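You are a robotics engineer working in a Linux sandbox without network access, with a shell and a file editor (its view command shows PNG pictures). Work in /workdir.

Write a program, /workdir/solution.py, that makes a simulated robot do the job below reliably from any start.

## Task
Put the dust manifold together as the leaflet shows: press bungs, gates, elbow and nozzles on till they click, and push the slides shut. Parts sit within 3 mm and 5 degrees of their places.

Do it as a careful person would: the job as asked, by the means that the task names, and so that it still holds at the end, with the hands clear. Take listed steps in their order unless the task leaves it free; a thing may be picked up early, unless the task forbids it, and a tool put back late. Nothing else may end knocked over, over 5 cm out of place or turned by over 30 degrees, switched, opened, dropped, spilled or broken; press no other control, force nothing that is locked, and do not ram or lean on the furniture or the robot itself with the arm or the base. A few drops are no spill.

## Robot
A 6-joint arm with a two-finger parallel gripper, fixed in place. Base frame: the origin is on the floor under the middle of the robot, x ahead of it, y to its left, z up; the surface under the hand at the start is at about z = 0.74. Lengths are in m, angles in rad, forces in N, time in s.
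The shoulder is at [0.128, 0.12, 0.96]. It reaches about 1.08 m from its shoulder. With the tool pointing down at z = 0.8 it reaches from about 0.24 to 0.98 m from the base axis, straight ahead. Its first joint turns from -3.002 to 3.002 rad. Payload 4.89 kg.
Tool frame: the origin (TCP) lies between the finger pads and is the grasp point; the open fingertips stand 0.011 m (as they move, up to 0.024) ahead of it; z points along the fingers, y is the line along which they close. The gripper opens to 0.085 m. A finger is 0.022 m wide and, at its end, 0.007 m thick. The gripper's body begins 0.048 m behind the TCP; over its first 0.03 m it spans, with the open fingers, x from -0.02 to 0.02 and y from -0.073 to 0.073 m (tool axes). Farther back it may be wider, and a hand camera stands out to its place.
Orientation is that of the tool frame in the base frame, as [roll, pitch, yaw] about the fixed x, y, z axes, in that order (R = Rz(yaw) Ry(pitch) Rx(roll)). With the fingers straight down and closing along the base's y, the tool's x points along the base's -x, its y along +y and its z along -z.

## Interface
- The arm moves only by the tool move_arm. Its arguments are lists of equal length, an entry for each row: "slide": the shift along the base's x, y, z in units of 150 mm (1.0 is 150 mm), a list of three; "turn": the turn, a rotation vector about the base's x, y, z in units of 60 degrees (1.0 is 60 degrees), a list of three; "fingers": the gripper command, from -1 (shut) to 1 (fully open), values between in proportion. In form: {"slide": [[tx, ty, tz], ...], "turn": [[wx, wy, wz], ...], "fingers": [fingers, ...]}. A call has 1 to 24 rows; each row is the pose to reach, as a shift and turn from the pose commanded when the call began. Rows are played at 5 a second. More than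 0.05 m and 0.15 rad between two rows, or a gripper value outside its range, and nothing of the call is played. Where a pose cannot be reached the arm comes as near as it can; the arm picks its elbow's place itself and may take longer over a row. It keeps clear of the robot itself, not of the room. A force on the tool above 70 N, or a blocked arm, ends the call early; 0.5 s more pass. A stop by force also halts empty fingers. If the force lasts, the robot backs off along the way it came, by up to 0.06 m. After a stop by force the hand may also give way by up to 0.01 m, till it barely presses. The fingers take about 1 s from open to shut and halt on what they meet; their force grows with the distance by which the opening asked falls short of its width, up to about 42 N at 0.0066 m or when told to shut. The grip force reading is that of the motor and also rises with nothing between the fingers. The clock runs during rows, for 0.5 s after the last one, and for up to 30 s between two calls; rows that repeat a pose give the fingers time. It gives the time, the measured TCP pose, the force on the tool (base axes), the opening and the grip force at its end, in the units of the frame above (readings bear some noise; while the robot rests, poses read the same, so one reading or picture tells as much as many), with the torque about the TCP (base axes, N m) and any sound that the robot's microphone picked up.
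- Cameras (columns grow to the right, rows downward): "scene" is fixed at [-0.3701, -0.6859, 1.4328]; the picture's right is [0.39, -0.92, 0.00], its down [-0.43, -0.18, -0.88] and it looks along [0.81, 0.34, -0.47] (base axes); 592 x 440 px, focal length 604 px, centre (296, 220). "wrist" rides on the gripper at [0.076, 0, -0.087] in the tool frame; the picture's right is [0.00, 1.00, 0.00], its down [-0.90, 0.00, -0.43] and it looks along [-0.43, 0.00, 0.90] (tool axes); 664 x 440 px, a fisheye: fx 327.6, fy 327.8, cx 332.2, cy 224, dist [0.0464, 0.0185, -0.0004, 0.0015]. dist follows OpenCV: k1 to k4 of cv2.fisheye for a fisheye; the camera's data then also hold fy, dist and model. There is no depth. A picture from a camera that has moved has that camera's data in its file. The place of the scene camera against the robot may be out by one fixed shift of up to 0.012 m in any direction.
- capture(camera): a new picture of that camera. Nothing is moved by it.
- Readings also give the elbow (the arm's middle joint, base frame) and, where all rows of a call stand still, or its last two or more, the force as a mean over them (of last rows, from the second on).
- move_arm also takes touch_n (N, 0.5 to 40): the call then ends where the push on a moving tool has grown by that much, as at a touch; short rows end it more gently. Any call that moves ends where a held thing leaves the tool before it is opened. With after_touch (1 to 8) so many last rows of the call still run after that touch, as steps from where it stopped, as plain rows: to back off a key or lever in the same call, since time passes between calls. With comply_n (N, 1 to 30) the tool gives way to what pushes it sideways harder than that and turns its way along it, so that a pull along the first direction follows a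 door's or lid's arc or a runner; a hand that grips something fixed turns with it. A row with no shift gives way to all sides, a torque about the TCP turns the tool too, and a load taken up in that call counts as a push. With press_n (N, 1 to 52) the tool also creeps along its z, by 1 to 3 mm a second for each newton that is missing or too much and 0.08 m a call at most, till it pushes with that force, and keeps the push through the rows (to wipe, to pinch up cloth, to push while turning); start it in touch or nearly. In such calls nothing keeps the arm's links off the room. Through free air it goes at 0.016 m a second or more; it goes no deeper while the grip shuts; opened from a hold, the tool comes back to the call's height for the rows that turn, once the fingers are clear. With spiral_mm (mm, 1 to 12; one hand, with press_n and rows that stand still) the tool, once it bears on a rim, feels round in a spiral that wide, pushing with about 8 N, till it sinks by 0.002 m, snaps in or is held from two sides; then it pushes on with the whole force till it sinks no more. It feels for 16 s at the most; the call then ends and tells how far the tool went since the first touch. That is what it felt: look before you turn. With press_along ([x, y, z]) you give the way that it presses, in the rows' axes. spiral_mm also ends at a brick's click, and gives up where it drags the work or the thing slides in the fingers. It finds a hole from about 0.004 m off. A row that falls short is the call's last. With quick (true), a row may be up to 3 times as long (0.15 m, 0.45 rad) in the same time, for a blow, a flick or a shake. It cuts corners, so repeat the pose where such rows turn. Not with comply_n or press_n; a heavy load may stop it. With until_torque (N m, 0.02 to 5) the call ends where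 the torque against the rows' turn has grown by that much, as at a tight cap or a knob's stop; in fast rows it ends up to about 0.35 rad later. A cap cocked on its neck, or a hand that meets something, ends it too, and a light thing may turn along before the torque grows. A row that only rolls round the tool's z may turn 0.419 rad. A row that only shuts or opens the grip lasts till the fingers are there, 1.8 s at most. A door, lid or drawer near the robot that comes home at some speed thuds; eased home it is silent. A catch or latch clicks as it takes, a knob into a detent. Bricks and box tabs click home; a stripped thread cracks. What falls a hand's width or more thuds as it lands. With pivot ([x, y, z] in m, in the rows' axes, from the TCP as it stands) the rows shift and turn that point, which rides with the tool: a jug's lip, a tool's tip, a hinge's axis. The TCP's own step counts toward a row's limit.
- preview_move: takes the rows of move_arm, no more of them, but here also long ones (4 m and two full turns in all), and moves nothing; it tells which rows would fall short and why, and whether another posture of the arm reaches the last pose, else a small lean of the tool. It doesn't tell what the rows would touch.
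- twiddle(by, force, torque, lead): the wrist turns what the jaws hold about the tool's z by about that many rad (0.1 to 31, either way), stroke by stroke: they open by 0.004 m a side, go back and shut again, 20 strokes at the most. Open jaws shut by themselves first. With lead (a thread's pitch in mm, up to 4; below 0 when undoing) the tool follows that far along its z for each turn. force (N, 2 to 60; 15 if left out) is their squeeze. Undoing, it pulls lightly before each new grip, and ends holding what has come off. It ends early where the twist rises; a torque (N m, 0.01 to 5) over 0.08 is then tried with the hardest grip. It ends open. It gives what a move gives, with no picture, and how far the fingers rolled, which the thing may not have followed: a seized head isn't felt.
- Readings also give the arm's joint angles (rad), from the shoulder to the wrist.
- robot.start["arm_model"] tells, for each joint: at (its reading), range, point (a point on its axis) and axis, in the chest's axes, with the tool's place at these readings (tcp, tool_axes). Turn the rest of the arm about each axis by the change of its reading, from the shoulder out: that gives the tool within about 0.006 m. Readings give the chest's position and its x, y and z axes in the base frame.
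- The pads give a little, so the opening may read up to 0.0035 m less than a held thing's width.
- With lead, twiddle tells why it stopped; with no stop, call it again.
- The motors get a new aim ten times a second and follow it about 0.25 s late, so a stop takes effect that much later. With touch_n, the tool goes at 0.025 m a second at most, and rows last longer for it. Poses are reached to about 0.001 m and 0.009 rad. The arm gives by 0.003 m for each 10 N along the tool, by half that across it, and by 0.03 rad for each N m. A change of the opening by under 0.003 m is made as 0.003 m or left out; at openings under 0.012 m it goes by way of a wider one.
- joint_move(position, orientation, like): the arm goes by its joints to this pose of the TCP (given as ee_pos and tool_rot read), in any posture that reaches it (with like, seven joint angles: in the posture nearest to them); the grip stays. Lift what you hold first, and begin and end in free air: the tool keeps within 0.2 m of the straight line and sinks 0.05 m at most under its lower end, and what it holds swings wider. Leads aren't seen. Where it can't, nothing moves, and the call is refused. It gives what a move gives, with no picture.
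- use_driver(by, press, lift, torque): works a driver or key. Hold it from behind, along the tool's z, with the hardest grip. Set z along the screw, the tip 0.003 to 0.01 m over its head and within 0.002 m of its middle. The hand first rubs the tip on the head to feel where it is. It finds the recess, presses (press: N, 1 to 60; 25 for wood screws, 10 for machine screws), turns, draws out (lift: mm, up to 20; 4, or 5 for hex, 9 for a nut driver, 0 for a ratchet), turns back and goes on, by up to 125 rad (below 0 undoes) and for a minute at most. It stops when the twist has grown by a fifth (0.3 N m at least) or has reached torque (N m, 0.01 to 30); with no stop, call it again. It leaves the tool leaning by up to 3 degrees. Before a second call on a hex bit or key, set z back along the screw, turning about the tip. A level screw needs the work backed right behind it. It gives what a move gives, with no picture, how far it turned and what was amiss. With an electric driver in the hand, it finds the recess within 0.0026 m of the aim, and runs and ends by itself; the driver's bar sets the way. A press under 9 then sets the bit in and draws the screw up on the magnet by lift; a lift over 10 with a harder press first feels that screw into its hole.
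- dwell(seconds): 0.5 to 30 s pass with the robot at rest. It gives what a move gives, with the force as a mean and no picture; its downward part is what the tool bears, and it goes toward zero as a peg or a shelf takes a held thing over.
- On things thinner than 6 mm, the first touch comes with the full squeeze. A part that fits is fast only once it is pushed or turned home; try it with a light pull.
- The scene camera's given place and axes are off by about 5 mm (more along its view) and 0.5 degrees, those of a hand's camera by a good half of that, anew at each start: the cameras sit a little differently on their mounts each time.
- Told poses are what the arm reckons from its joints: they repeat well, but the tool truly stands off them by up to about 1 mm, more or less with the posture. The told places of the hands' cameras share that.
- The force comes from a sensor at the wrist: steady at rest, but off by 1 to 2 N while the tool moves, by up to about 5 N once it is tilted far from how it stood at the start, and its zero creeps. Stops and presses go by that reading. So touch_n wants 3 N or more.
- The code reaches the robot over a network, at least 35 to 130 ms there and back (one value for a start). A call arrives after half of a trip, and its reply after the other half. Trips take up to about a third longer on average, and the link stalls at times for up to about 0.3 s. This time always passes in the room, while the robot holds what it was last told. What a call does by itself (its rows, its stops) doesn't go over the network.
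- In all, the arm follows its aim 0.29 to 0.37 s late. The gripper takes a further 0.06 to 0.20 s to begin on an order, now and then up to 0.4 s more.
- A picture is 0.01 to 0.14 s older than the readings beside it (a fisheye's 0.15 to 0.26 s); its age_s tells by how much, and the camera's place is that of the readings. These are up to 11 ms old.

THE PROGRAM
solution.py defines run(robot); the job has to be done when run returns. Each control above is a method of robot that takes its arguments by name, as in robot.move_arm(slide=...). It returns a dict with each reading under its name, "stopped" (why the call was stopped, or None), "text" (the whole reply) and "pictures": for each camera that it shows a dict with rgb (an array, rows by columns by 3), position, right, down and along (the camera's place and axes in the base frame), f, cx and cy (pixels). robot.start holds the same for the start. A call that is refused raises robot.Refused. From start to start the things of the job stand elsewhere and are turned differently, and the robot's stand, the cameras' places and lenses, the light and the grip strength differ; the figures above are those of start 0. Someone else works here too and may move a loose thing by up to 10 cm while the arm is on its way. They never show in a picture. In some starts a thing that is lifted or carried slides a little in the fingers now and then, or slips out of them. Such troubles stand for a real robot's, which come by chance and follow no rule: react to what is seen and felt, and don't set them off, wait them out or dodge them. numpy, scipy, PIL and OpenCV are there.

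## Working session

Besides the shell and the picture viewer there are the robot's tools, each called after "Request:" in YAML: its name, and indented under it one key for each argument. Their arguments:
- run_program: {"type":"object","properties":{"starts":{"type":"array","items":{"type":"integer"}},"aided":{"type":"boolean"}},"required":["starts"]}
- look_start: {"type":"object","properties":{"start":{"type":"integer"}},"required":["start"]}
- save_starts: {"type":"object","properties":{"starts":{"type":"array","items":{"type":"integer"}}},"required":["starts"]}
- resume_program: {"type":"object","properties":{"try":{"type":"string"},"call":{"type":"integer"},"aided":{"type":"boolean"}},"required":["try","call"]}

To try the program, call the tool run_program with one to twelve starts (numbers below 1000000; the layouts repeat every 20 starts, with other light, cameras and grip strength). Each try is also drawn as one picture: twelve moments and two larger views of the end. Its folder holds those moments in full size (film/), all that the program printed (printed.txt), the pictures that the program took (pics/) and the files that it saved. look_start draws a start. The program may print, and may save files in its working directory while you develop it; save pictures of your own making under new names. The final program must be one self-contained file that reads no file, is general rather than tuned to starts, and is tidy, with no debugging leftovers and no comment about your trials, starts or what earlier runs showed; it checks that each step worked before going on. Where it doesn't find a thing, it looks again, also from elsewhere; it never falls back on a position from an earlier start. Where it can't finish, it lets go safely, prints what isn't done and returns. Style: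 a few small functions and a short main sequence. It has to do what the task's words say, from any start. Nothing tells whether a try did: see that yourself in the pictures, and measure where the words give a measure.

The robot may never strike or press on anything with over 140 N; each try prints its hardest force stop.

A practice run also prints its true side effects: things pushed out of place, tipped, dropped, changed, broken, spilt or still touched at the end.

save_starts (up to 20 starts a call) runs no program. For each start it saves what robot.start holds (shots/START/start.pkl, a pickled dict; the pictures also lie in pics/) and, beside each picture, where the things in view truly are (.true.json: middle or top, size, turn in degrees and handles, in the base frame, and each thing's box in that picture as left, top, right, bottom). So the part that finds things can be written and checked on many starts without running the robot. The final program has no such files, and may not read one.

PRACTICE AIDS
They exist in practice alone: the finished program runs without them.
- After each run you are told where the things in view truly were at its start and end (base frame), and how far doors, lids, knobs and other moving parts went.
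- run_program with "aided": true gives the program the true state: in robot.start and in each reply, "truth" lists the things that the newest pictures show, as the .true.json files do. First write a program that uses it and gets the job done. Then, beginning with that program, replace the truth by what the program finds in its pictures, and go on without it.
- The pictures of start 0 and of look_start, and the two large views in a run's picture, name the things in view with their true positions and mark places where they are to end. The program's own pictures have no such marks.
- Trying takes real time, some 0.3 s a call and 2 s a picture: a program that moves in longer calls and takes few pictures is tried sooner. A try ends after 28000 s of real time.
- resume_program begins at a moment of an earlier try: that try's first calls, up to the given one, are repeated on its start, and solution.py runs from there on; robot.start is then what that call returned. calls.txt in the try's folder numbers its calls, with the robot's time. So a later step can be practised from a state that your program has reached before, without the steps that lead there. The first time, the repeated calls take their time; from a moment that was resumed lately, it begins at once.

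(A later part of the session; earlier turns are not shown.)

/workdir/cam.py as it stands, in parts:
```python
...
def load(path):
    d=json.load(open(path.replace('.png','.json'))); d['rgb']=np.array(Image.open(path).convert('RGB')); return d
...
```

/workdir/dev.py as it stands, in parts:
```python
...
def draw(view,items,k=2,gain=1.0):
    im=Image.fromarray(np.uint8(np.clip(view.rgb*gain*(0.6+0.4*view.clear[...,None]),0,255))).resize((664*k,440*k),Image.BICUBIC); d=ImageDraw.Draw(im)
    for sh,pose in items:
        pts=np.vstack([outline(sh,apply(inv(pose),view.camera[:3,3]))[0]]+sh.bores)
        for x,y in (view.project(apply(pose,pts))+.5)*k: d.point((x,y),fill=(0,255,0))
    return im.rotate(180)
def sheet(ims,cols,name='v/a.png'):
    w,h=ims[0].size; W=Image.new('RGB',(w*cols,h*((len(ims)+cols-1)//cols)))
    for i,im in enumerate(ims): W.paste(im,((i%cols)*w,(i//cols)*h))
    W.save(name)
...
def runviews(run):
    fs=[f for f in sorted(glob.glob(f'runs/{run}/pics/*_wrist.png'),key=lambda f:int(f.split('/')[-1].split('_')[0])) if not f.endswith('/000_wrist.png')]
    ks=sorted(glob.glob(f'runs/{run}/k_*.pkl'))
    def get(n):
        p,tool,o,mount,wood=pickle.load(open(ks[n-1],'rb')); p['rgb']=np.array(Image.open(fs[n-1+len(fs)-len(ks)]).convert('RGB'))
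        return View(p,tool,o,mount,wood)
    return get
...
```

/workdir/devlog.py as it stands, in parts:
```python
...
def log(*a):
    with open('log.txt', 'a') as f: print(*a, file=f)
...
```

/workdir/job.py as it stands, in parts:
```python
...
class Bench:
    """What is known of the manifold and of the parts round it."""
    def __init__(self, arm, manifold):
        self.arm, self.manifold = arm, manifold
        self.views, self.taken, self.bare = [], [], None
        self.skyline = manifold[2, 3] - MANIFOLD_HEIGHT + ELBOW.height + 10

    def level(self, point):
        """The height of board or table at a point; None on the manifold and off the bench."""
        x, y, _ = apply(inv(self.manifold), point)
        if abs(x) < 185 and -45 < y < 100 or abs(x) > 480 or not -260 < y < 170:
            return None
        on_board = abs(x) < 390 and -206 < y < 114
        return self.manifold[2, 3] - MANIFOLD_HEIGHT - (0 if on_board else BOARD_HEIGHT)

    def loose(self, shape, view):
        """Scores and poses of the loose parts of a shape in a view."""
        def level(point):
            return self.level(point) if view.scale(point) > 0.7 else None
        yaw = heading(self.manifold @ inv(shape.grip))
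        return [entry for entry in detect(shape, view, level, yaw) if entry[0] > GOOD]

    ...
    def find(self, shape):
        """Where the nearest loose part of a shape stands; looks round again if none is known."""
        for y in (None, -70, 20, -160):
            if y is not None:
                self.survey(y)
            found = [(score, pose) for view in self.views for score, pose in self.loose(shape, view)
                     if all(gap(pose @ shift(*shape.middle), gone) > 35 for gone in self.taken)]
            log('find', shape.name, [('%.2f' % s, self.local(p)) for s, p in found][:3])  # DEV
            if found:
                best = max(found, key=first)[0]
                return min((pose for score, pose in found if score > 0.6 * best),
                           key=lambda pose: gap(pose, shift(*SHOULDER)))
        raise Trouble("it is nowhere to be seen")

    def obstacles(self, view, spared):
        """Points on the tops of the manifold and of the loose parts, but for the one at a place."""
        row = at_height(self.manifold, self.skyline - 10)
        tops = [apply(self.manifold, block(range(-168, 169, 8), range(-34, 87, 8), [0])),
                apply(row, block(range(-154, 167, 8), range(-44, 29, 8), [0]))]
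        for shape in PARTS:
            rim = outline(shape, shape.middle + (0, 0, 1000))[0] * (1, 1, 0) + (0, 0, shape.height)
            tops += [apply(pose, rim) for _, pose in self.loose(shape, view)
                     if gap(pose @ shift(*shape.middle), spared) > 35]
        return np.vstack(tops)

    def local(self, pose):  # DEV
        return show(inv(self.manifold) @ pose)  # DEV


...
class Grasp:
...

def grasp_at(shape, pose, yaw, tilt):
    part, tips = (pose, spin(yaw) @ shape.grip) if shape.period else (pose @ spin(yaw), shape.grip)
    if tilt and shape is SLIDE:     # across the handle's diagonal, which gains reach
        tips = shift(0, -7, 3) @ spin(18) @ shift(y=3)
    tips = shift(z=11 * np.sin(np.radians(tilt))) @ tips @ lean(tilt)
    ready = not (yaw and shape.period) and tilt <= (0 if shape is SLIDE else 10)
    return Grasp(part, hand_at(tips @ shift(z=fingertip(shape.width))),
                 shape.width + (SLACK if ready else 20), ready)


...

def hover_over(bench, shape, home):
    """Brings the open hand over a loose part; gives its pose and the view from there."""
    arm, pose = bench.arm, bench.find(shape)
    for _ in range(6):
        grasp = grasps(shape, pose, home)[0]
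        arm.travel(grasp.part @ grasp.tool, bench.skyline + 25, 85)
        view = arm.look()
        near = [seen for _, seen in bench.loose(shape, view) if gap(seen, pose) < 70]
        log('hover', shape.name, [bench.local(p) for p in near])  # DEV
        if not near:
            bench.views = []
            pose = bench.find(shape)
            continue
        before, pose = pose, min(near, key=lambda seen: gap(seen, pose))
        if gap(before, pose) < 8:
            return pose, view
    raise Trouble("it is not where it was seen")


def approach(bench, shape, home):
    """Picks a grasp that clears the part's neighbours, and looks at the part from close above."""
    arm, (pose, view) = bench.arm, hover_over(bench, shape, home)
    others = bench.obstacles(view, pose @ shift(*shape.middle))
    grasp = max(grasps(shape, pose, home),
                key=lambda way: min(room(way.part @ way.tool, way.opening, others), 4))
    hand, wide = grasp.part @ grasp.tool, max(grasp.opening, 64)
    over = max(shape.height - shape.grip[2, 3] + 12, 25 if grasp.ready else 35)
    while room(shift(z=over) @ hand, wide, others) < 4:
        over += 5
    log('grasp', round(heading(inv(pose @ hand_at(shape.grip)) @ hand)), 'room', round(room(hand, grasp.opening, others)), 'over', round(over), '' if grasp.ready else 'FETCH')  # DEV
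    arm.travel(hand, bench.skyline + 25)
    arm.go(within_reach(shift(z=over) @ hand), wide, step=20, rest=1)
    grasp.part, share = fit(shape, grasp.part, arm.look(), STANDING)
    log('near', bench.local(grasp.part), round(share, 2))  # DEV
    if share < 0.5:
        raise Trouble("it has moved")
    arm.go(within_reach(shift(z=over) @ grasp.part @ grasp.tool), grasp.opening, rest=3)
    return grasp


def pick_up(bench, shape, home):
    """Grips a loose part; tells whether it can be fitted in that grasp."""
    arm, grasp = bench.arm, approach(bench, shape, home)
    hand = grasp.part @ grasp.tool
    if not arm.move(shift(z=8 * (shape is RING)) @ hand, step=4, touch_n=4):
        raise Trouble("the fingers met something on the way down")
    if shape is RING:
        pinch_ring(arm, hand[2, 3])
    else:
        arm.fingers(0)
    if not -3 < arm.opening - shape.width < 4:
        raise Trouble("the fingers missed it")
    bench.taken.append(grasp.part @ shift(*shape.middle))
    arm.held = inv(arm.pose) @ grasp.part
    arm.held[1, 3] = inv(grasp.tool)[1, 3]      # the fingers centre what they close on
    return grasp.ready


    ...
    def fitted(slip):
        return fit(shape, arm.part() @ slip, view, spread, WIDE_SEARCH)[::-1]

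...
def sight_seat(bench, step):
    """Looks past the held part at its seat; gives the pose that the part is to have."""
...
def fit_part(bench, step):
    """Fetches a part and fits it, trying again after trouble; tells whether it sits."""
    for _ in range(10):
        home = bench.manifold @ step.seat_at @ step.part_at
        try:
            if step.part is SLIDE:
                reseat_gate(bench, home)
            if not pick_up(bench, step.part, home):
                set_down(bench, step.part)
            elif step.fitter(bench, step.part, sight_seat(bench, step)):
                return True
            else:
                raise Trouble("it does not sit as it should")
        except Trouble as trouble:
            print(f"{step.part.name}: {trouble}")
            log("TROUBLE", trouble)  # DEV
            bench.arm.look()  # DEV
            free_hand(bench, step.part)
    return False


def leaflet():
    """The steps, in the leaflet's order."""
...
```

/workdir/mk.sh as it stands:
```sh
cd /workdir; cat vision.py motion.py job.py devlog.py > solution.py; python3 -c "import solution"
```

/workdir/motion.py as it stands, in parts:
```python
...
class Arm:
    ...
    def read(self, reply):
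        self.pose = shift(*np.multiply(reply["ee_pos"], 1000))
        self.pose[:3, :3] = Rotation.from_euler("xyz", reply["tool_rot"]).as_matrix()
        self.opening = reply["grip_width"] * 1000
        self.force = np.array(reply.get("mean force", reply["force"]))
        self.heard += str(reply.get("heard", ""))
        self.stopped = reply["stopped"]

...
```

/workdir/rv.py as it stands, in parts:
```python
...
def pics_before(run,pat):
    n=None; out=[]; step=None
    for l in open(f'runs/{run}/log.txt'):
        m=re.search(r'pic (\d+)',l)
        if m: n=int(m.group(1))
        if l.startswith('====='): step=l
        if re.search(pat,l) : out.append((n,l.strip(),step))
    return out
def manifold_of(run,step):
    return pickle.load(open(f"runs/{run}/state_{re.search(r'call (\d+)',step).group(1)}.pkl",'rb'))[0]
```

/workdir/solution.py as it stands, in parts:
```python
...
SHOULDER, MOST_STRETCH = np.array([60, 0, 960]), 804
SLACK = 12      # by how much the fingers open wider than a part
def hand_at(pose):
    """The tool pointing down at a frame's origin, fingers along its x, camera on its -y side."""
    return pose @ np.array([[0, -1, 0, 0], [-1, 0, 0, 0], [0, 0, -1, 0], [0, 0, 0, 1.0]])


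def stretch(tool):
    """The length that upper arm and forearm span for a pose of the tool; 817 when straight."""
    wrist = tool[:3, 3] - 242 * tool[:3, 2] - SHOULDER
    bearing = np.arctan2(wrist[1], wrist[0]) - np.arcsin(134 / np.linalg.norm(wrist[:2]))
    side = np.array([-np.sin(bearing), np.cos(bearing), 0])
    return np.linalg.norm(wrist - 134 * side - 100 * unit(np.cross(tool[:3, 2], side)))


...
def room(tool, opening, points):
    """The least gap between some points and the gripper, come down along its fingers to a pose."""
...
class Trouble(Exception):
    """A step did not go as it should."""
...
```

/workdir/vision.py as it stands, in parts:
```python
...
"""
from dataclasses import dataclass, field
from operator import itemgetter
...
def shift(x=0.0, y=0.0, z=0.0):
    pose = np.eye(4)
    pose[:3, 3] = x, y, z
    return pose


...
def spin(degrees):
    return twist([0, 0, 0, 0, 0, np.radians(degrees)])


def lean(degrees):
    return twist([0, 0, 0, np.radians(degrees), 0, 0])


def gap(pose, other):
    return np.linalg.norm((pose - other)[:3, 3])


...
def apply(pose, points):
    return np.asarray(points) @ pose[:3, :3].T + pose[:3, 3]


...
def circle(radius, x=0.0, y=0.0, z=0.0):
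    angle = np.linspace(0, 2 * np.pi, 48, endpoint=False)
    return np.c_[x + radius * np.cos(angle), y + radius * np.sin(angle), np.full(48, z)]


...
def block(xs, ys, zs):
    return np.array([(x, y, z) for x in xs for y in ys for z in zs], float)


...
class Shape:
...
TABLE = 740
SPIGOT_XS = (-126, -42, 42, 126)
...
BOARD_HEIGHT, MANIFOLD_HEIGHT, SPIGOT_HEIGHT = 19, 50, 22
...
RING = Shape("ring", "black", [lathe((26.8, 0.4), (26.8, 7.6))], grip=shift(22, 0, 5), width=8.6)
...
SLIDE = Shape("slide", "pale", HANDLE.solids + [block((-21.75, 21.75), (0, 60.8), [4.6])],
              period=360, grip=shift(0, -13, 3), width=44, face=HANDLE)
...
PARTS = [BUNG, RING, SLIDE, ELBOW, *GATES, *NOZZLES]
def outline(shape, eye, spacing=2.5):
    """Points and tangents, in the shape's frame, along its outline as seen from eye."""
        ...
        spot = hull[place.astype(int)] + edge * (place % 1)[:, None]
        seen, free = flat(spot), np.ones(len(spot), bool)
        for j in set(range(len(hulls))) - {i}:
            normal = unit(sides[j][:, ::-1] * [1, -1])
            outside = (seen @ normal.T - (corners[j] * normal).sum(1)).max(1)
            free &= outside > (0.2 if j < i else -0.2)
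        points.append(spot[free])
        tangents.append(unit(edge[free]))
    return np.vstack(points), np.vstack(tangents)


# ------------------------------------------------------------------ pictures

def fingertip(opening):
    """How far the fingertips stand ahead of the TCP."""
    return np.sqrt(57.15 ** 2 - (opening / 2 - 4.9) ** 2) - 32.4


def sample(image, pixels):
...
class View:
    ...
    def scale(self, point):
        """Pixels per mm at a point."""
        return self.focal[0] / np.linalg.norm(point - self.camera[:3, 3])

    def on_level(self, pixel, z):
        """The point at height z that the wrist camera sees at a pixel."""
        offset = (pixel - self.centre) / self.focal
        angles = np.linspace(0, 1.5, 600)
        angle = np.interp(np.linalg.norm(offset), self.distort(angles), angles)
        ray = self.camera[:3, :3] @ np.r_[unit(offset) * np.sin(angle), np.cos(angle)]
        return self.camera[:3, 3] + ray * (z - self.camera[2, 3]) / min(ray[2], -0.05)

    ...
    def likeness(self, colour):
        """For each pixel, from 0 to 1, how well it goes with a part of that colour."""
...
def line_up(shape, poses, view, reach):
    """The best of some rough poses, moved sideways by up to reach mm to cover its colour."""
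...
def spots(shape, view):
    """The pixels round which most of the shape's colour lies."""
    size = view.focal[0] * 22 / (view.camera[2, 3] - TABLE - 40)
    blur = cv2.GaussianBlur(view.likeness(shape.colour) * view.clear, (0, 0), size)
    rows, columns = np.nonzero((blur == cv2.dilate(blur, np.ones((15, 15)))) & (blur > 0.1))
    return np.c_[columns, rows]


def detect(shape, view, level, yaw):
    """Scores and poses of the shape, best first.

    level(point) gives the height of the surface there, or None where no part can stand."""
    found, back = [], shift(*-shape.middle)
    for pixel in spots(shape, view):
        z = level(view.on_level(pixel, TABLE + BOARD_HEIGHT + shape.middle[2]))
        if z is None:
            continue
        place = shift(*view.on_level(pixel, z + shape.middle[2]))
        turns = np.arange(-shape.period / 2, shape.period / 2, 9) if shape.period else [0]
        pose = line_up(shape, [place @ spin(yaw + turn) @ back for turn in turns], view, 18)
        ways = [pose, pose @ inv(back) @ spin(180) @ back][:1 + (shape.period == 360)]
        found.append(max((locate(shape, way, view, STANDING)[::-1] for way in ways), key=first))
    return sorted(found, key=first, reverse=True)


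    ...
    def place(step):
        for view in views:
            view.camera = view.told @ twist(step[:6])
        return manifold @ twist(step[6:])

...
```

```bash
cd /workdir && grep -v '^   #' runs/026_start53/log.txt | sed -n '/===== red nozzle/,$p' | cut -c1-120; echo .....;  grep -v '^   #' runs/026_start51/log.txt | sed -n '/===== blue nozzle/,/===== yellow/p' | cut -c1-120
```

```text
===== red nozzle call 371 manifold [626.6 -244.9 809.3 | -0.0 -0.0 -134.7]
find red nozzle [('0.88', '[245.4 62.9 -50.0 | 0.0 0.0 -0.0]')]
hover red nozzle ['[245.4 63.6 -50.0 | 0.0 0.0 -0.0]']
grasp 0 room 15 over 45 
near [245.5 63.6 -50.0 | 0.0 0.0 -0.0] 0.85
held [-0.5 0.6 -0.5 | 0.8 -0.0 -0.0] 0.85
seat [-0.2 1.2 0.0 | 0.0 0.0 -0.1] 0.88
held [-0.7 7.1 -0.1 | 6.9 -0.0 -0.0] 0.75
bears 0 0 [-0.8 -0.1 10.1 | 0.2 0.3 0.1]
bears 0 1 [-0.9 1.4 9.3 | -0.1 -0.1 0.1]
bears 0 -1 [-0.7 -0.9 9.7 | -0.1 -0.1 0.1]
bears 1 0 [0.9 0.3 11.2 | -0.1 -0.1 0.1]
bears -1 0 [-0.9 0.2 9.4 | -0.1 -0.2 0.2]
bears 1 1 [0.8 1.0 11.2 | -0.1 -0.1 0.1]
bears -1 1 [-1.4 1.5 9.4 | 0.2 0.3 0.1]
bears 1 -1 [-0.3 -1.3 10.6 | 0.2 0.3 0.1]
bears -1 -1 [-1.7 -0.8 9.9 | 0.2 0.2 0.2]
bears 0 2 [-0.8 2.7 9.6 | 0.2 0.5 0.1]
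bears 0 -2 [-0.2 -2.5 10.1 | -0.1 -0.1 0.1]
TROUBLE it does not enter its seat
find red nozzle []
find red nozzle [('0.91', '[1.1 -166.6 -50.0 | 0.0 0.0 -0.0]'), ('0.62', '[1.9 -168.5 -50.0 | 0.0 0.0 -0.0]'), ('0.94', 
hover red nozzle ['[0.8 -168.3 -50.0 | 0.0 0.0 -0.0]']
grasp 0 room 104 over 45 
near [0.6 -168.1 -50.0 | 0.0 0.0 -0.0] 0.97
held [0.1 0.3 -0.9 | 0.7 -0.0 0.0] 0.83
seat [0.3 -0.1 0.0 | 0.0 0.0 0.0] 0.85
held [-0.3 0.4 -1.2 | 1.8 0.0 0.0] 0.83
bears 0 0 [-0.0 0.7 9.5 | -0.1 -0.1 -0.0]
bears 0 1 [-0.5 0.8 2.3 | -0.1 -0.1 -0.0]
pressed 16 [-0.5 0.8 2.0 | -0.1 -0.1 -0.0] 
pressed 22 [-0.5 -0.2 0.3 | -0.2 -0.1 -0.0] snap
check [-0.3 0.9 0.0 | 0.0 0.0 -0.0] 1.0
===== blue nozzle call 451 manifold [627.3 -245.7 809.3 | -0.0 -0.0 -134.7]
find blue nozzle [('0.94', '[245.7 -15.8 -50.0 | 0.0 0.0 -0.0]'), ('0.92', '[245.4 -18.1 -50.0 | 0.0 0.0 -0.0]')]
hover blue nozzle ['[245.0 -17.3 -50.0 | 0.0 0.0 -0.0]']
grasp 0 room 18 over 45 
near [244.9 -17.4 -50.0 | 0.0 0.0 -0.0] 0.95
held [-0.0 -0.2 0.2 | -0.8 -0.0 0.0] 0.9
seat [0.5 -0.2 0.0 | 0.0 0.0 -0.3] 0.77
held [-0.2 -0.1 0.1 | 0.2 0.0 0.0] 0.7
bears 0 0 [-0.5 0.2 1.6 | 0.1 -0.0 -0.2]
pressed 16 [-0.5 0.3 1.5 | 0.1 -0.0 -0.2] 
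pressed 22 [-0.9 0.6 0.4 | 0.2 0.1 -0.2] snap
check [-0.5 0.7 0.0 | 0.0 0.0 0.0] 1.0
===== yellow nozzle call 474 manifold [626.8 -245.9 809.3 | -0.0 -0.0 -134.7]
find yellow nozzle [('0.77', '[244.9 -95.7 -50.0 | 0.0 0.0 -0.0]'), ('0.97', '[244.7 -97.5 -50.0 | 0.0 0.0 -0.0]')]
hover yellow nozzle ['[244.6 -97.4 -50.0 | 0.0 0.0 -0.0]']
grasp 0 room 33 over 45 
near [243.9 -97.2 -50.0 | 0.0 0.0 -0.0] 0.91
held [0.2 0.5 -3.4 | 0.6 0.0 0.0] 0.93
seat [-0.1 -0.5 0.0 | 0.0 0.0 0.0] 0.93
held [-0.4 -0.1 0.0 | -0.2 -0.0 -0.0] 0.93
bears 0 0 [-0.4 0.2 10.3 | -0.1 -0.1 -0.0]
bears 0 1 [0.0 1.7 10.5 | -0.2 -0.1 0.0]
bears 0 -1 [0.4 -1.0 11.0 | -0.2 -0.1 0.0]
bears 1 0 [1.1 -0.4 11.3 | -0.1 -0.1 0.0]
bears -1 0 [-1.4 1.3 9.4 | 0.4 0.2 0.0]
bears 1 1 [1.0 0.8 11.7 | 0.0 0.3 -0.0]
bears -1 1 [-1.3 1.2 0.3 | 0.2 0.3 -0.0]
pressed 16 [-1.0 1.3 0.2 | 0.0 -0.1 0.0] 
pressed 22 [-0.7 0.6 -1.4 | -0.0 0.1 -0.0] snap
check [-0.5 0.9 0.0 | 0.0 0.0 0.0] 1.0
.....
===== blue nozzle call 376 manifold [769.2 -314.7 808.9 | -0.0 -0.0 -135.0]
find blue nozzle [('0.79', '[247.2 -16.6 -50.0 | 0.0 0.0 -0.0]'), ('0.85', '[246.3 -16.8 -50.0 | 0.0 0.0 -0.0]'), ('0.78
hover blue nozzle ['[246.0 -16.6 -50.0 | 0.0 0.0 -0.0]']
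grasp 0 room 19 over 45 
near [245.6 -16.4 -50.0 | 0.0 0.0 -0.0] 0.95
held [-1.0 -0.5 0.1 | -0.4 0.0 0.0] 0.95
seat [0.1 0.4 0.0 | 0.0 0.0 -0.3] 0.76
held [-0.3 -0.2 0.2 | -0.3 -0.0 0.0] 0.82
bears 0 0 [-0.7 -0.0 10.0 | -0.1 0.2 0.1]
bears 0 1 [0.3 1.7 12.6 | 0.1 0.0 0.1]
bears 0 -1 [-0.6 -0.9 10.4 | 0.1 0.0 0.1]
bears 1 0 [1.4 0.8 13.2 | 0.1 0.0 0.1]
bears -1 0 [-0.9 -0.1 10.5 | 0.1 0.0 0.1]
bears 1 1 [0.1 1.6 12.6 | 0.3 0.1 0.2]
bears -1 1 [-1.1 0.9 11.4 | 0.3 0.1 0.2]
bears 1 -1 [1.3 -1.5 13.1 | 0.3 0.1 0.2]
bears -1 -1 [-1.0 -0.4 1.7 | 0.3 0.1 0.2]
pressed 16 [-1.0 -0.3 1.5 | 0.3 0.1 0.2] 
pressed 22 [-0.9 -0.1 0.3 | 0.5 0.0 0.2] snap
check [-0.2 -0.0 0.0 | 0.0 0.0 0.0] 1.0
===== yellow nozzle call 415 manifold [769.4 -315.1 808.9 | -0.0 -0.0 -135.0]
```

```bash
cd /workdir && cat rv.py | head -60; sed -n '/===== ring/,/TROUBLE/p' runs/026_start46/log.txt | cut -c1-150 | head -24; sed -n '/TROUBLE it is not where/,/grasp 0/p' runs/026_start46/log.txt | cut -c1-150 | head -30
```

```text
# rv.py RUN pattern [radius]: crops of the pictures just before log lines matching pattern
import sys,re
exec(open('dev.py').read())
COLOURS=("red","blue","yellow")
def pics_before(run,pat):
    n=None; out=[]; step=None
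    for l in open(f'runs/{run}/log.txt'):
        m=re.search(r'pic (\d+)',l)
        if m: n=int(m.group(1))
        if l.startswith('====='): step=l
        if re.search(pat,l) : out.append((n,l.strip(),step))
    return out
def manifold_of(run,step):
    return pickle.load(open(f"runs/{run}/state_{re.search(r'call (\d+)',step).group(1)}.pkl",'rb'))[0]
===== ring call 67 manifold [839.5 -315.9 810.2 | -0.0 -0.0 -135.1]
find ring [('1.00', '[41.0 -95.8 -50.0 | 0.0 0.0 -0.0]'), ('1.00', '[-126.6 -96.0 -50.0 | 0.0 0.0 -0.0]'), ('0.98', '[-42.7 -95.8 -50.0 | 0.0 0.0 -0.0
   #68 t120 n8 [ 666.7 -352.9  869.7] off [-0.3  0.   0.2] F [0.  0.1 0.2] w85.2/85 g0 s607    
   #69 pic 19
hover ring []
find ring []
   #70 t122 n1 [ 667.  -353.   884.2] off [-0.  -0.  -0.2] F [ 0.1 -0.1 -0.4] w85.2/85 g0 s611    
   #71 t125 n13 [ 961.5  -79.2 1001.9] off [ 0.1  0.5 -0.3] F [-0.1 -0.1  0.6] w85.2/85 g0 s800    
   #72 pic 20
   #73 t128 n9 [ 804.1 -281.  1004. ] off [-0.1 -0.5  0.6] F [-0.1  0.5  0.3] w85.2/85 g0 s742    
   #74 pic 21
   #75 t130 n9 [ 606.  -478.3 1002.9] off [ 0.2 -0.2 -0.2] F [-0.1  0.6  0.7] w85.2/85 g0 s676    
   #76 pic 22
find ring [('1.00', '[40.8 -95.6 -50.0 | 0.0 0.0 -0.0]'), ('0.99', '[-42.8 -95.7 -50.0 | 0.0 0.0 -0.0]'), ('0.99', '[-126.6 -95.8 -50.0 | 0.0 0.0 -0.0
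   #77 t134 n7 [ 667.5 -352.8  869.6] off [ 0.3 -0.   0.1] F [-0.2 -0.5  0.7] w85.2/85 g0 s608    
   #78 pic 23
hover ring []
find ring []
   #79 t135 n1 [ 667.4 -353.   884.2] off [ 0.2 -0.2 -0.2] F [-0.3  0.1 -0.1] w85.2/85 g0 s612    
   #80 t139 n13 [ 961.4  -79.6 1002.1] off [ 0.   0.1 -0.1] F [-0.7 -0.1  0.3] w85.2/85 g0 s801    
   #81 pic 24
   #82 t141 n9 [ 804.5 -280.7 1003. ] off [ 0.3 -0.2 -0.2] F [0.2 0.4 0.4] w85.2/85 g0 s741    
   #83 pic 25
   #84 t144 n10 [ 605.4 -478.2 1003.2] off [-0.3 -0.1  0. ] F [0.3 0.3 0.3] w85.2/85 g0 s676    
TROUBLE it is not where it was seen
   #122 pic 43
   #123 t203 n3 [ 605.8 -478.  1003.2] off [0.  0.1 0. ] F [ 0.2  0.8 -0. ] w85.2/97 g0 s677    
   #124 t204 n1 [ 605.8 -478.  1003.2] off [0.  0.1 0. ] F [ 0.2  0.8 -0. ] w85.2/97 g0 s677    
find ring []
   #125 t208 n17 [ 961.   -79.5 1002.1] off [-0.3  0.2 -0.1] F [-0.5 -0.5  0.6] w85.2/85 g0 s801    
   #126 pic 44
   #127 t211 n9 [ 803.9 -280.5 1003.9] off [-0.2 -0.1  0.6] F [-0.1  0.5  0.5] w85.2/85 g0 s740    
   #128 pic 45
   #129 t214 n9 [ 606.  -477.8 1003.2] off [0.2 0.2 0. ] F [-0.3  0.   0.1] w85.2/85 g0 s676    
   #130 pic 46
find ring [('1.00', '[-126.4 -96.1 -50.0 | 0.0 0.0 -0.0]'), ('1.00', '[41.1 -96.0 -50.0 | 0.0 0.0 -0.0]'), ('0.99', '[-42.5 -96.1 -50.0 | 0.0 0.0 -0.0
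   #131 t218 n7 [ 666.7 -353.5  869.3] off [ 0.3  0.2 -0.2] F [-0.3 -0.2  0.2] w85.2/85 g0 s608    
   #132 pic 47
hover ring ['[126.3 -95.3 -50.0 | 0.0 0.0 -0.0]']
grasp 0 room 26 over 25 
```

```bash
cd /workdir && cat > st1.py <<'E'
import glob,re,numpy as np,collections
R=collections.defaultdict(list)
for f in sorted(glob.glob('runs/02[156]_*/log.txt')):
    name=None
    for l in open(f):
        if l.startswith('====='): name=l.split(' call')[0][6:]
        if l.startswith('pressed') and 'snap' in l:
            v=[float(x) for x in re.search(r'\[(.*?)\|',l).group(1).split()]
            R[name].append(v)
for k,v in R.items():
    v=np.array(v); print(k,len(v),v.mean(0).round(2),v.std(0).round(2))
E
python st1.py
```

```text
bung 64 [-0.3   0.26 -0.24] [0.61 0.64 0.41]
red gate 30 [ 0.02  0.25 -0.11] [0.21 0.37 0.21]
blue gate 30 [-0.02  0.12 -0.14] [0.39 0.4  0.24]
yellow gate 30 [ 0.04  0.05 -0.01] [0.43 0.47 0.26]
elbow 30 [ 0.31 -0.01 -2.34] [0.31 0.32 4.78]
red nozzle 32 [-0.28 -0.   -0.14] [0.47 0.61 0.67]
blue nozzle 30 [-0.32 -0.03  0.2 ] [0.42 0.74 0.56]
yellow nozzle 34 [-0.44  0.02 -1.08] [0.45 0.78 0.34]
```

```bash
cd /workdir && cat dev.py; cat t10.py
```

```text
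import pickle,time
from PIL import Image, ImageDraw
exec(open('vision.py').read()+open('motion.py').read())
KIT=[(BUNG,335,45,0),(BUNG,335,-30,0)]+[(RING,x,0,0) for x in SPIGOT_XS]+[(GATES[0],-245,70,0),(GATES[1],-245,-20,0),(GATES[2],-245,160,0),(ELBOW,335,150,-90)]+[(SLIDE,-335,v-23.5,0) for v in(-57,48,153)]+[(NOZZLES[0],245,160,0),(NOZZLES[1],245,80,0),(NOZZLES[2],245,0,0)]
def survey(s):
    m,mount,wood,out=pickle.load(open(f'runs/011_start{s}/survey.pkl','rb'))
    return m,[View(p,t,o,mount,wood) for p,t,o in out]
def kit(m): return [(sh,m@shift(u,v-96,-50)@spin(a)) for sh,u,v,a in KIT]
def draw(view,items,k=2,gain=1.0):
    im=Image.fromarray(np.uint8(np.clip(view.rgb*gain*(0.6+0.4*view.clear[...,None]),0,255))).resize((664*k,440*k),Image.BICUBIC); d=ImageDraw.Draw(im)
    for sh,pose in items:
        pts=np.vstack([outline(sh,apply(inv(pose),view.camera[:3,3]))[0]]+sh.bores)
        for x,y in (view.project(apply(pose,pts))+.5)*k: d.point((x,y),fill=(0,255,0))
    return im.rotate(180)
def sheet(ims,cols,name='v/a.png'):
    w,h=ims[0].size; W=Image.new('RGB',(w*cols,h*((len(ims)+cols-1)//cols)))
    for i,im in enumerate(ims): W.paste(im,((i%cols)*w,(i//cols)*h))
    W.save(name)
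import glob,json
def runviews(run):
    fs=[f for f in sorted(glob.glob(f'runs/{run}/pics/*_wrist.png'),key=lambda f:int(f.split('/')[-1].split('_')[0])) if not f.endswith('/000_wrist.png')]
    ks=sorted(glob.glob(f'runs/{run}/k_*.pkl'))
    def get(n):
        p,tool,o,mount,wood=pickle.load(open(ks[n-1],'rb')); p['rgb']=np.array(Image.open(fs[n-1+len(fs)-len(ks)]).convert('RGB'))
        return View(p,tool,o,mount,wood)
    return get
def show(p):
    u = untwist(p)
    return "[%.1f %.1f %.1f | %.1f %.1f %.1f]" % (*u[:3], *np.degrees(u[3:]))
def zoom(view,items,at,r=110,k=3,extra=None):
    im=draw(view,items,k); x,y=view.project(at); x,y=(664-x)*k,(440-y)*k
    return im.crop((int(x-r*k),int(y-r*k),int(x+r*k),int(y+r*k)))
# offline: grasp choice at every logged hover
exec(open('rv.py').read()); exec(open('job.py').read())
log=lambda *a:None
for run in sys.argv[1:]:
    g=runviews(run); out=[]
    steps=leaflet(); names=[]
    for n,l,st in pics_before(run,r"^hover.*\['"):
        if st not in names: names.append(st)
        step=steps[len(names)-1]; m,mount,wood,sky=pickle.load(open(f"runs/{run}/state_{re.search(r'call (\d+)',st).group(1)}.pkl",'rb'))
        b=Bench(None,m); b.skyline=sky; v=g(n); sh=step.part
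        x,y=[float(a) for a in re.findall(r'-?\d+\.\d',l)[:2]]
        pose=min((p for _,p in b.loose(sh,v)),key=lambda p:gap(p,m@shift(x,y,-50)))
        t=time.time(); o=b.obstacles(v,pose@shift(*sh.middle)); t=time.time()-t
        ws=grasps(sh,pose,m@step.seat_at@step.part_at); r=[room(w.part@w.tool,w.opening,o) for w in ws]
        k=int(np.argmax(np.minimum(r,4))); out.append(f"{sh.name[:2]}:{r[0]:.0f}"+(f"->#{k}:{r[k]:.0f}" if k else ''))
    print(run,' '.join(out),'%.1fs'%t)
```

```bash
cd /workdir && cat > t11.py <<'E'
exec(open('rv.py').read()); exec(open('job.py').read())
log=lambda *a:None
run='026_start46'; g=runviews(run)
m,mount,wood,sky=pickle.load(open(f'runs/{run}/state_67.pkl','rb'))
b=Bench(None,m); ims=[]
for n in (19,47):
    v=g(n); print(n,[(p,round(float(cv2.GaussianBlur(v.likeness('black')*v.clear,(0,0),v.focal[0]*22/(v.camera[2,3]-TABLE-40))[p[1],p[0]]),2), b.local(shift(*v.on_level(p,763))) ) for p in spots(RING,v)])
    d=detect(RING,v,lambda p:b.level(p) if v.scale(p)>.7 else None,0); print([(round(s,2),b.local(p)) for s,p in d])
    ims.append(draw(v,[(RING,p) for s,p in d],1)); ims.append(Image.fromarray(np.uint8(255*v.likeness('black')*v.clear)).convert('RGB').rotate(180))
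sheet(ims,2)
E
python t11.py
```

```text
19 [(array([502, 207]), 0.24, '[31.6 -89.4 -47.2 | 0.0 0.0 135.1]'), (array([593, 222]), 0.25, '[-58.2 -78.1 -47.2 | 0.0 0.0 135.1]'), (array([160, 230]), 0.21, '[272.0 -71.5 -47.2 | 0.0 0.0 135.1]'), (array([378, 234]), 0.31, '[118.1 -68.9 -47.2 | 0.0 0.0 135.1]')]
[(np.float64(1.0), '[-41.5 -95.6 -50.0 | 0.0 0.0 135.1]'), (np.float64(1.0), '[42.5 -95.5 -50.0 | 0.0 0.0 135.1]'), (np.float64(0.1), '[126.1 -89.7 -50.0 | 0.0 0.0 135.1]'), (np.float64(0.1), '[294.1 -60.1 -50.0 | 0.0 0.0 135.1]')]
47 [(array([501, 205]), 0.24, '[33.2 -91.1 -47.2 | 0.0 0.0 135.1]'), (array([599, 218]), 0.25, '[-62.9 -81.8 -47.2 | 0.0 0.0 135.1]'), (array([379, 228]), 0.3, '[118.1 -73.8 -47.2 | 0.0 0.0 135.1]'), (array([159, 232]), 0.21, '[273.4 -70.5 -47.2 | 0.0 0.0 135.1]')]
[(np.float64(1.0), '[-42.4 -95.4 -50.0 | 0.0 0.0 135.1]'), (np.float64(1.0), '[42.1 -95.3 -50.0 | 0.0 0.0 135.1]'), (np.float64(0.81), '[126.3 -95.3 -50.0 | 0.0 0.0 135.1]'), (np.float64(0.13), '[289.9 -58.9 -50.0 | 0.0 0.0 135.1]')]
```

View /workdir/v/a.png

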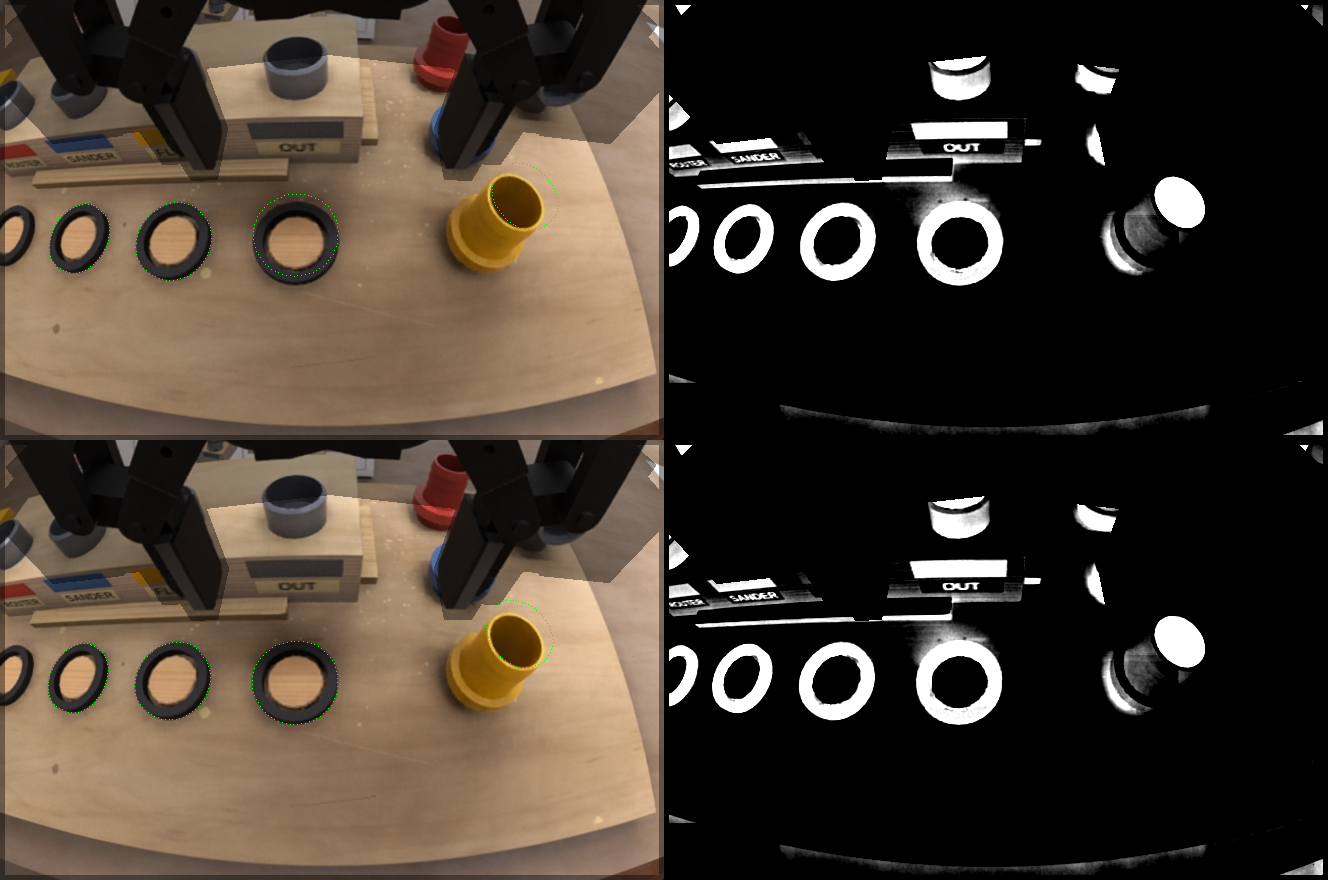

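```bash
cd /workdir && cp solution.py v026.py && python - <<'E'
import re
def sub(f,a,b):
    s=open(f).read(); assert s.count(a)==1,(f,a,s.count(a)); open(f,'w').write(s.replace(a,b))
sub('vision.py','''        turns = np.arange(-shape.period / 2, shape.period / 2, 9) if shape.period else [0]
        pose = line_up(shape, [place @ spin(yaw + turn) @ back for turn in turns], view, 18)
''','''        turns = np.arange(-shape.period / 2, shape.period / 2, 9) if shape.period else [0]
        pose = line_up(shape, [place @ spin(yaw + turn) @ back for turn in turns], view,
                       32 if shape is RING else 18)     # shadows draw a black thing's spot aside
''')
sub('vision.py','''    return np.vstack(points), np.vstack(tangents)

''','''    return np.vstack(points), np.vstack(tangents)


def top_rims(shape):
    """Points round the top of each of the shape's pieces."""
    rims = [outline(Shape("", "", [solid]), shape.middle + (0, 0, 1000))[0] for solid in shape.solids]
    return np.vstack([rim * (1, 1, 0) + (0, 0, solid[:, 2].max())
                      for rim, solid in zip(rims, shape.solids)])

''')
sub('job.py','''        self.views, self.taken, self.bare = [], [], None
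''','''        self.views, self.taken, self.fitted, self.bare = [], [], [], None
        self.balked = 0     # how often the fingers could not come down round the part now sought
''')
sub('job.py','''        """Where the nearest loose part of a shape stands; looks round again if none is known."""''',
'''        """Where a loose part of a shape stands; looks round again if none is known."""''')
sub('job.py','''                return min((pose for score, pose in found if score > 0.6 * best),
                           key=lambda pose: gap(pose, shift(*SHOULDER)))
''','''                poses = sorted((pose for score, pose in found if score > 0.6 * best),
                               key=lambda pose: gap(pose, shift(*SHOULDER)))
                return poses[self.balked % len(poses)]
''')
s=open('job.py').read()
a=s.index('    def obstacles'); b=s.index('    def local')
s=s[:a]+'''    def obstacles(self, view, spared):
        """Points on the tops of the manifold and of the parts, but for the one at a place."""
        box = np.vstack([block(range(-168, 169, 8), range(-34, 87, 8), [0])]
                        + [circle(21, x, 0, SPIGOT_HEIGHT) for x in SPIGOT_XS])
        parts = self.fitted + [(shape, pose) for shape in PARTS for _, pose in self.loose(shape, view)
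                               if gap(pose @ shift(*shape.middle), spared) > 35]
        return np.vstack([apply(self.manifold, box)]
                         + [apply(pose, top_rims(shape)) for shape, pose in parts])

'''+s[b:]
a=s.index('def grasp_at'); b=s.index('def hover_over')
s=s[:a]+'''# By a shape's period: the turns of the hand, and its shifts along the part's sides.
HOLDS = {0: [(yaw, 0) for yaw in (0, 30, -30, 60, -60, 90, -90)],
         90: [(yaw, aside) for yaw in (0, 90, -90) for aside in (0, 14, -14)],
         360: [(0, 0)]}


def grasp_at(shape, pose, yaw, aside, tilt):
    part, tips = (pose, spin(yaw) @ shape.grip) if shape.period else (pose @ spin(yaw), shape.grip)
    if tilt and shape is SLIDE:     # across the handle's diagonal, which gains reach
        tips = shift(0, -7, 3) @ spin(18) @ shift(y=3)
    tips = tips @ shift(0, aside, 11 * np.sin(np.radians(tilt))) @ lean(tilt)
    upright = tilt <= (0 if shape is SLIDE else 10)
    return Grasp(part, hand_at(tips @ shift(z=fingertip(shape.width))),
                 shape.width + (SLACK if upright else 20),
                 upright and not (shape.period and (yaw or aside)))


def grasps(shape, pose, home):
    """Ways to take a part, the plainest first; each leans as little as the arm's reach allows."""
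    def reaches(grasp):
        places = [grasp.part] + [shift(z=25) @ home] * grasp.ready
        return all(stretch(place @ grasp.tool) < MOST_STRETCH for place in places)

    ways = []
    for hold in HOLDS[shape.period]:
        leant = [grasp_at(shape, pose, *hold, tilt) for tilt in (0, 5, 10, 20, 25, 30, 35, 40, 45)]
        ways += list(filter(reaches, leant))[:1]
    if not ways:
        raise Trouble("it is out of reach")
    return ways + [replace(way, opening=way.opening - SLACK / 2) for way in ways]


'''+s[b:]
open('job.py','w').write(s)
sub('job.py','''    grasp = max(grasps(shape, pose, home),
                key=lambda way: min(room(way.part @ way.tool, way.opening, others), 4))
''','''    ways = sorted(grasps(shape, pose, home),
                  key=lambda way: -min(room(way.part @ way.tool, way.opening, others), 3))
    grasp = ways[bench.balked % len(ways)]
''')
sub('job.py','''        raise Trouble("the fingers met something on the way down")
''','''        bench.balked += 1
        raise Trouble("the fingers met something on the way down")
''')
sub('job.py','''    bench.taken.append(grasp.part @ shift(*shape.middle))
''','''    bench.balked = 0
    bench.taken.append(grasp.part @ shift(*shape.middle))
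''')
sub('job.py','''            elif step.fitter(bench, step.part, sight_seat(bench, step)):
                return True
''','''            elif step.fitter(bench, step.part, sight_seat(bench, step)):
                bench.fitted.append((step.part, home))
                return True
''')
sub('vision.py','from dataclasses import dataclass, field','from dataclasses import dataclass, field, replace')
E
sh mk.sh
cat > t10.py <<'E'
# offline: grasp choice at every logged hover
exec(open('rv.py').read()); exec(open('job.py').read())
log=lambda *a:None
for run in sys.argv[1:]:
    g=runviews(run); out=[]
    steps=leaflet(); names=[]
    for n,l,st in pics_before(run,r"^hover.*\['"):
        if st not in names: names.append(st)
        step=steps[len(names)-1]; m,mount,wood,sky=pickle.load(open(f"runs/{run}/state_{re.search(r'call (\d+)',st).group(1)}.pkl",'rb'))
        b=Bench(None,m); b.skyline=sky; v=g(n); sh=step.part
        b.fitted=[(s.part,m@s.seat_at@s.part_at) for s in steps[:len(names)-1]]
        x,y=[float(a) for a in re.findall(r'-?\d+\.\d',l)[:2]]
        pose=min((p for _,p in b.loose(sh,v)),key=lambda p:gap(p,m@shift(x,y,-50)))
        t=time.time(); o=b.obstacles(v,pose@shift(*sh.middle)); t=time.time()-t
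        ws=grasps(sh,pose,m@step.seat_at@step.part_at); r=[room(w.part@w.tool,w.opening,o) for w in ws]
        k=int(np.argmax(np.minimum(r,3))); out.append(f"{sh.name[:2]}:{r[0]:.0f}"+(f"->#{k}:{r[k]:.0f}" if k else ''))
    print(run,' '.join(out),'%.1fs'%t)
E
nproc; for r in 026_start49 026_start46 026_start55 026_start40 025_start40 026_start53; do python t10.py $r & done; wait; python t11.py
```

```text
2
026_start40 bu:15 bu:17 ri:32 ri:41 ri:42 ri:42 re:26 bl:26 ye:17 el:29 sl:19 sl:126 sl:106 re:14 bl:18 ye:50 5.1s
026_start49 bu:15 bu:17 ri:33 ri:43 ri:42 ri:42 re:26 re:5 re:5 re:5 re:5 re:5 re:5 re:5 re:5 re:5 5.0s
025_start40 bu:15 bu:-17->#3:6 bu:-10->#3:6 ri:32 ri:42 ri:42 ri:42 re:26 bl:26 ye:16 el:29 sl:92 sl:93 sl:105 re:16 bl:10 ye:51 3.4s
026_start55 bu:16 bu:17 ri:33 ri:45 ri:43 ri:42 re:26 bl:26 ye:10 ye:3 el:29 sl:92 sl:109 sl:134 sl:65 sl:137 re:15 bl:18 ye:52 1.5s
026_start53 bu:15 bu:17 ri:32 ri:42 ri:41 ri:40 re:26 bl:26 ye:19 el:29 sl:92 sl:92 sl:110 sl:105 sl:112 re:16 re:103 bl:19 ye:51 2.1s
19 [(array([502, 207]), 0.24, '[31.6 -89.4 -47.2 | 0.0 0.0 135.1]'), (array([593, 222]), 0.25, '[-58.2 -78.1 -47.2 | 0.0 0.0 135.1]'), (array([160, 230]), 0.21, '[272.0 -71.5 -47.2 | 0.0 0.0 135.1]'), (array([378, 234]), 0.31, '[118.1 -68.9 -47.2 | 0.0 0.0 135.1]')]
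[(np.float64(1.0), '[-41.5 -95.6 -50.0 | 0.0 0.0 135.1]'), (np.float64(1.0), '[42.5 -95.5 -50.0 | 0.0 0.0 135.1]'), (np.float64(0.81), '[126.4 -95.5 -50.0 | 0.0 0.0 135.1]'), (np.float64(0.1), '[245.9 -92.7 -50.0 | 0.0 0.0 135.1]')]
47 [(array([501, 205]), 0.24, '[33.2 -91.1 -47.2 | 0.0 0.0 135.1]'), (array([599, 218]), 0.25, '[-62.9 -81.8 -47.2 | 0.0 0.0 135.1]'), (array([379, 228]), 0.3, '[118.1 -73.8 -47.2 | 0.0 0.0 135.1]'), (array([159, 232]), 0.21, '[273.4 -70.5 -47.2 | 0.0 0.0 135.1]')]
[(np.float64(1.0), '[-42.4 -95.4 -50.0 | 0.0 0.0 135.1]'), (np.float64(1.0), '[42.1 -95.3 -50.0 | 0.0 0.0 135.1]'), (np.float64(0.81), '[126.3 -95.3 -50.0 | 0.0 0.0 135.1]'), (np.float64(0.13), '[289.9 -58.9 -50.0 | 0.0 0.0 135.1]')]Traceback (most recent call last):
  File "/workdir/t10.py", line 13, in <module>
    pose=min((p for _,p in b.loose(sh,v)),key=lambda p:gap(p,m@shift(x,y,-50)))
ValueError: min() iterable argument is empty
```

```bash
cd /workdir && cat > t12.py <<'E'
exec(open('rv.py').read()); exec(open('job.py').read())
log=lambda *a:None
run='026_start46'; g=runviews(run); steps=leaflet(); names=[]
for n,l,st in pics_before(run,r"^hover.*\['"):
    if st not in names: names.append(st)
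    step=steps[len(names)-1]; m=manifold_of(run,st); b=Bench(None,m); v=g(n)
    print(n,l,step.part.name,[(round(s,2),b.local(p)) for s,p in b.loose(step.part,v)])
E
python t12.py
```

```text
9 hover bung ['[335.6 -125.9 -50.0 | 0.0 0.0 -0.0]'] bung [(np.float64(1.0), '[335.6 -125.9 -50.0 | 0.0 0.0 -0.0]')]
14 hover bung ['[335.3 -50.7 -50.0 | 0.0 0.0 -0.0]'] bung [(np.float64(0.97), '[335.3 -50.7 -50.0 | 0.0 0.0 -0.0]')]
47 hover ring ['[126.3 -95.3 -50.0 | 0.0 0.0 -0.0]'] ring [(np.float64(1.0), '[-42.4 -95.4 -50.0 | 0.0 0.0 -0.0]'), (np.float64(1.0), '[42.1 -95.3 -50.0 | 0.0 0.0 -0.0]'), (np.float64(0.81), '[126.3 -95.3 -50.0 | 0.0 0.0 -0.0]')]
52 hover ring ['[42.8 -96.4 -50.0 | 0.0 0.0 -0.0]'] ring [(np.float64(1.0), '[-41.1 -96.5 -50.0 | 0.0 0.0 -0.0]'), (np.float64(0.9), '[42.8 -96.4 -50.0 | 0.0 0.0 -0.0]')]
59 hover ring ['[-41.9 -93.9 -50.0 | 0.0 0.0 -0.0]'] ring []
64 hover ring ['[-125.6 -97.1 -50.0 | 0.0 0.0 -0.0]'] ring [(np.float64(0.99), '[-125.6 -97.1 -50.0 | 0.0 0.0 -0.0]')]
69 hover red gate ['[-244.5 -26.3 -50.0 | 0.0 0.0 -0.2]'] red gate [(np.float64(0.94), '[-244.5 -26.3 -50.0 | 0.0 0.0 -0.2]')]
74 hover blue gate ['[-244.0 -116.6 -50.0 | 0.0 0.0 -0.0]'] blue gate [(np.float64(0.89), '[-244.0 -116.6 -50.0 | 0.0 0.0 -0.0]')]
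80 hover blue gate ['[-271.6 -21.9 -50.0 | 0.0 0.0 0.4]'] blue gate [(np.float64(0.98), '[-271.6 -21.9 -50.0 | 0.0 0.0 0.4]')]
83 hover blue gate ['[-0.7 -162.2 -50.0 | 0.0 0.0 0.1]'] blue gate [(np.float64(0.87), '[-0.7 -162.2 -50.0 | 0.0 0.0 0.1]')]
88 hover yellow gate ['[-244.1 64.7 -50.0 | 0.0 0.0 -0.3]'] yellow gate [(np.float64(0.94), '[-244.1 64.7 -50.0 | 0.0 0.0 -0.3]')]
91 hover yellow gate ['[-0.0 -162.6 -50.0 | 0.0 0.0 0.6]'] yellow gate [(np.float64(0.99), '[-0.0 -162.6 -50.0 | 0.0 0.0 0.6]')]
96 hover elbow ['[336.2 54.2 -50.0 | -0.0 -0.0 -90.2]'] elbow [(np.float64(0.86), '[336.2 54.2 -50.0 | -0.0 -0.0 -90.2]')]
101 hover slide ['[-333.9 -177.3 -50.0 | 0.0 0.0 0.1]'] slide [(np.float64(0.99), '[-333.7 -72.6 -50.0 | 0.0 0.0 0.2]'), (np.float64(0.9), '[-333.9 -177.3 -50.0 | 0.0 0.0 0.1]')]
106 hover slide ['[-333.7 -71.6 -50.0 | 0.0 0.0 0.3]'] slide [(np.float64(0.93), '[-333.7 -71.6 -50.0 | 0.0 0.0 0.3]')]
109 hover slide ['[-0.8 -186.8 -50.0 | 0.0 0.0 -0.1]'] slide [(np.float64(0.92), '[-0.8 -186.8 -50.0 | 0.0 0.0 -0.1]')]
114 hover slide ['[-335.3 33.8 -50.0 | 0.0 0.0 0.3]'] slide [(np.float64(0.93), '[-335.3 33.8 -50.0 | 0.0 0.0 0.3]')]
117 hover slide ['[-0.0 -188.5 -50.0 | 0.0 0.0 -0.6]'] slide [(np.float64(0.96), '[-0.0 -188.5 -50.0 | 0.0 0.0 -0.6]')]
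122 hover red nozzle ['[246.3 65.2 -50.0 | 0.0 0.0 -0.0]'] red nozzle [(np.float64(0.98), '[246.3 65.2 -50.0 | 0.0 0.0 -0.0]')]
127 hover blue nozzle ['[246.3 -16.1 -50.0 | 0.0 0.0 -0.0]'] blue nozzle [(np.float64(0.92), '[246.3 -16.1 -50.0 | 0.0 0.0 -0.0]')]
132 hover yellow nozzle ['[246.0 -96.4 -50.0 | 0.0 0.0 -0.0]'] yellow nozzle [(np.float64(0.76), '[246.0 -96.4 -50.0 | 0.0 0.0 -0.0]')]
```

```bash
cd /workdir && sed -i 's/state_67/state_67/; s/for n in (19,47)/for n in (59,52)/' t11.py && python t11.py
```

```text
59 [(array([376, 234]), 0.3, '[-48.6 -68.9 -47.2 | 0.0 0.0 135.1]'), (array([617, 260]), 0.27, '[-274.7 -39.8 -47.2 | 0.0 0.0 135.1]'), (array([  0, 292]), 0.28, '[338.3 3.8 -47.2 | 0.0 0.0 135.1]'), (array([364, 330]), 0.35, '[-44.9 18.4 -47.2 | 0.0 0.0 135.1]')]
[(np.float64(0.9), '[-41.6 -95.3 -50.0 | 0.0 0.0 135.1]'), (np.float64(0.11), '[-242.7 -32.5 -50.0 | 0.0 0.0 135.1]'), (np.float64(0.1), '[295.5 3.4 -50.0 | 0.0 0.0 135.1]')]
52 [(array([499, 206]), 0.24, '[-49.7 -90.2 -47.2 | 0.0 0.0 135.1]'), (array([376, 220]), 0.29, '[36.5 -79.6 -47.2 | 0.0 0.0 135.1]'), (array([ 70, 222]), 0.24, '[271.3 -79.3 -47.2 | 0.0 0.0 135.1]'), (array([663, 278]), 0.31, '[-282.3 -12.8 -47.2 | 0.0 0.0 135.1]'), (array([255, 327]), 0.2, '[127.5 15.4 -47.2 | 0.0 0.0 135.1]')]
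[(np.float64(1.0), '[-41.4 -95.9 -50.0 | 0.0 0.0 135.1]'), (np.float64(0.88), '[42.5 -95.9 -50.0 | 0.0 0.0 135.1]'), (np.float64(0.17), '[-242.7 -33.8 -50.0 | 0.0 0.0 135.1]'), (np.float64(0.16), '[246.2 -93.2 -50.0 | 0.0 0.0 135.1]')]
```

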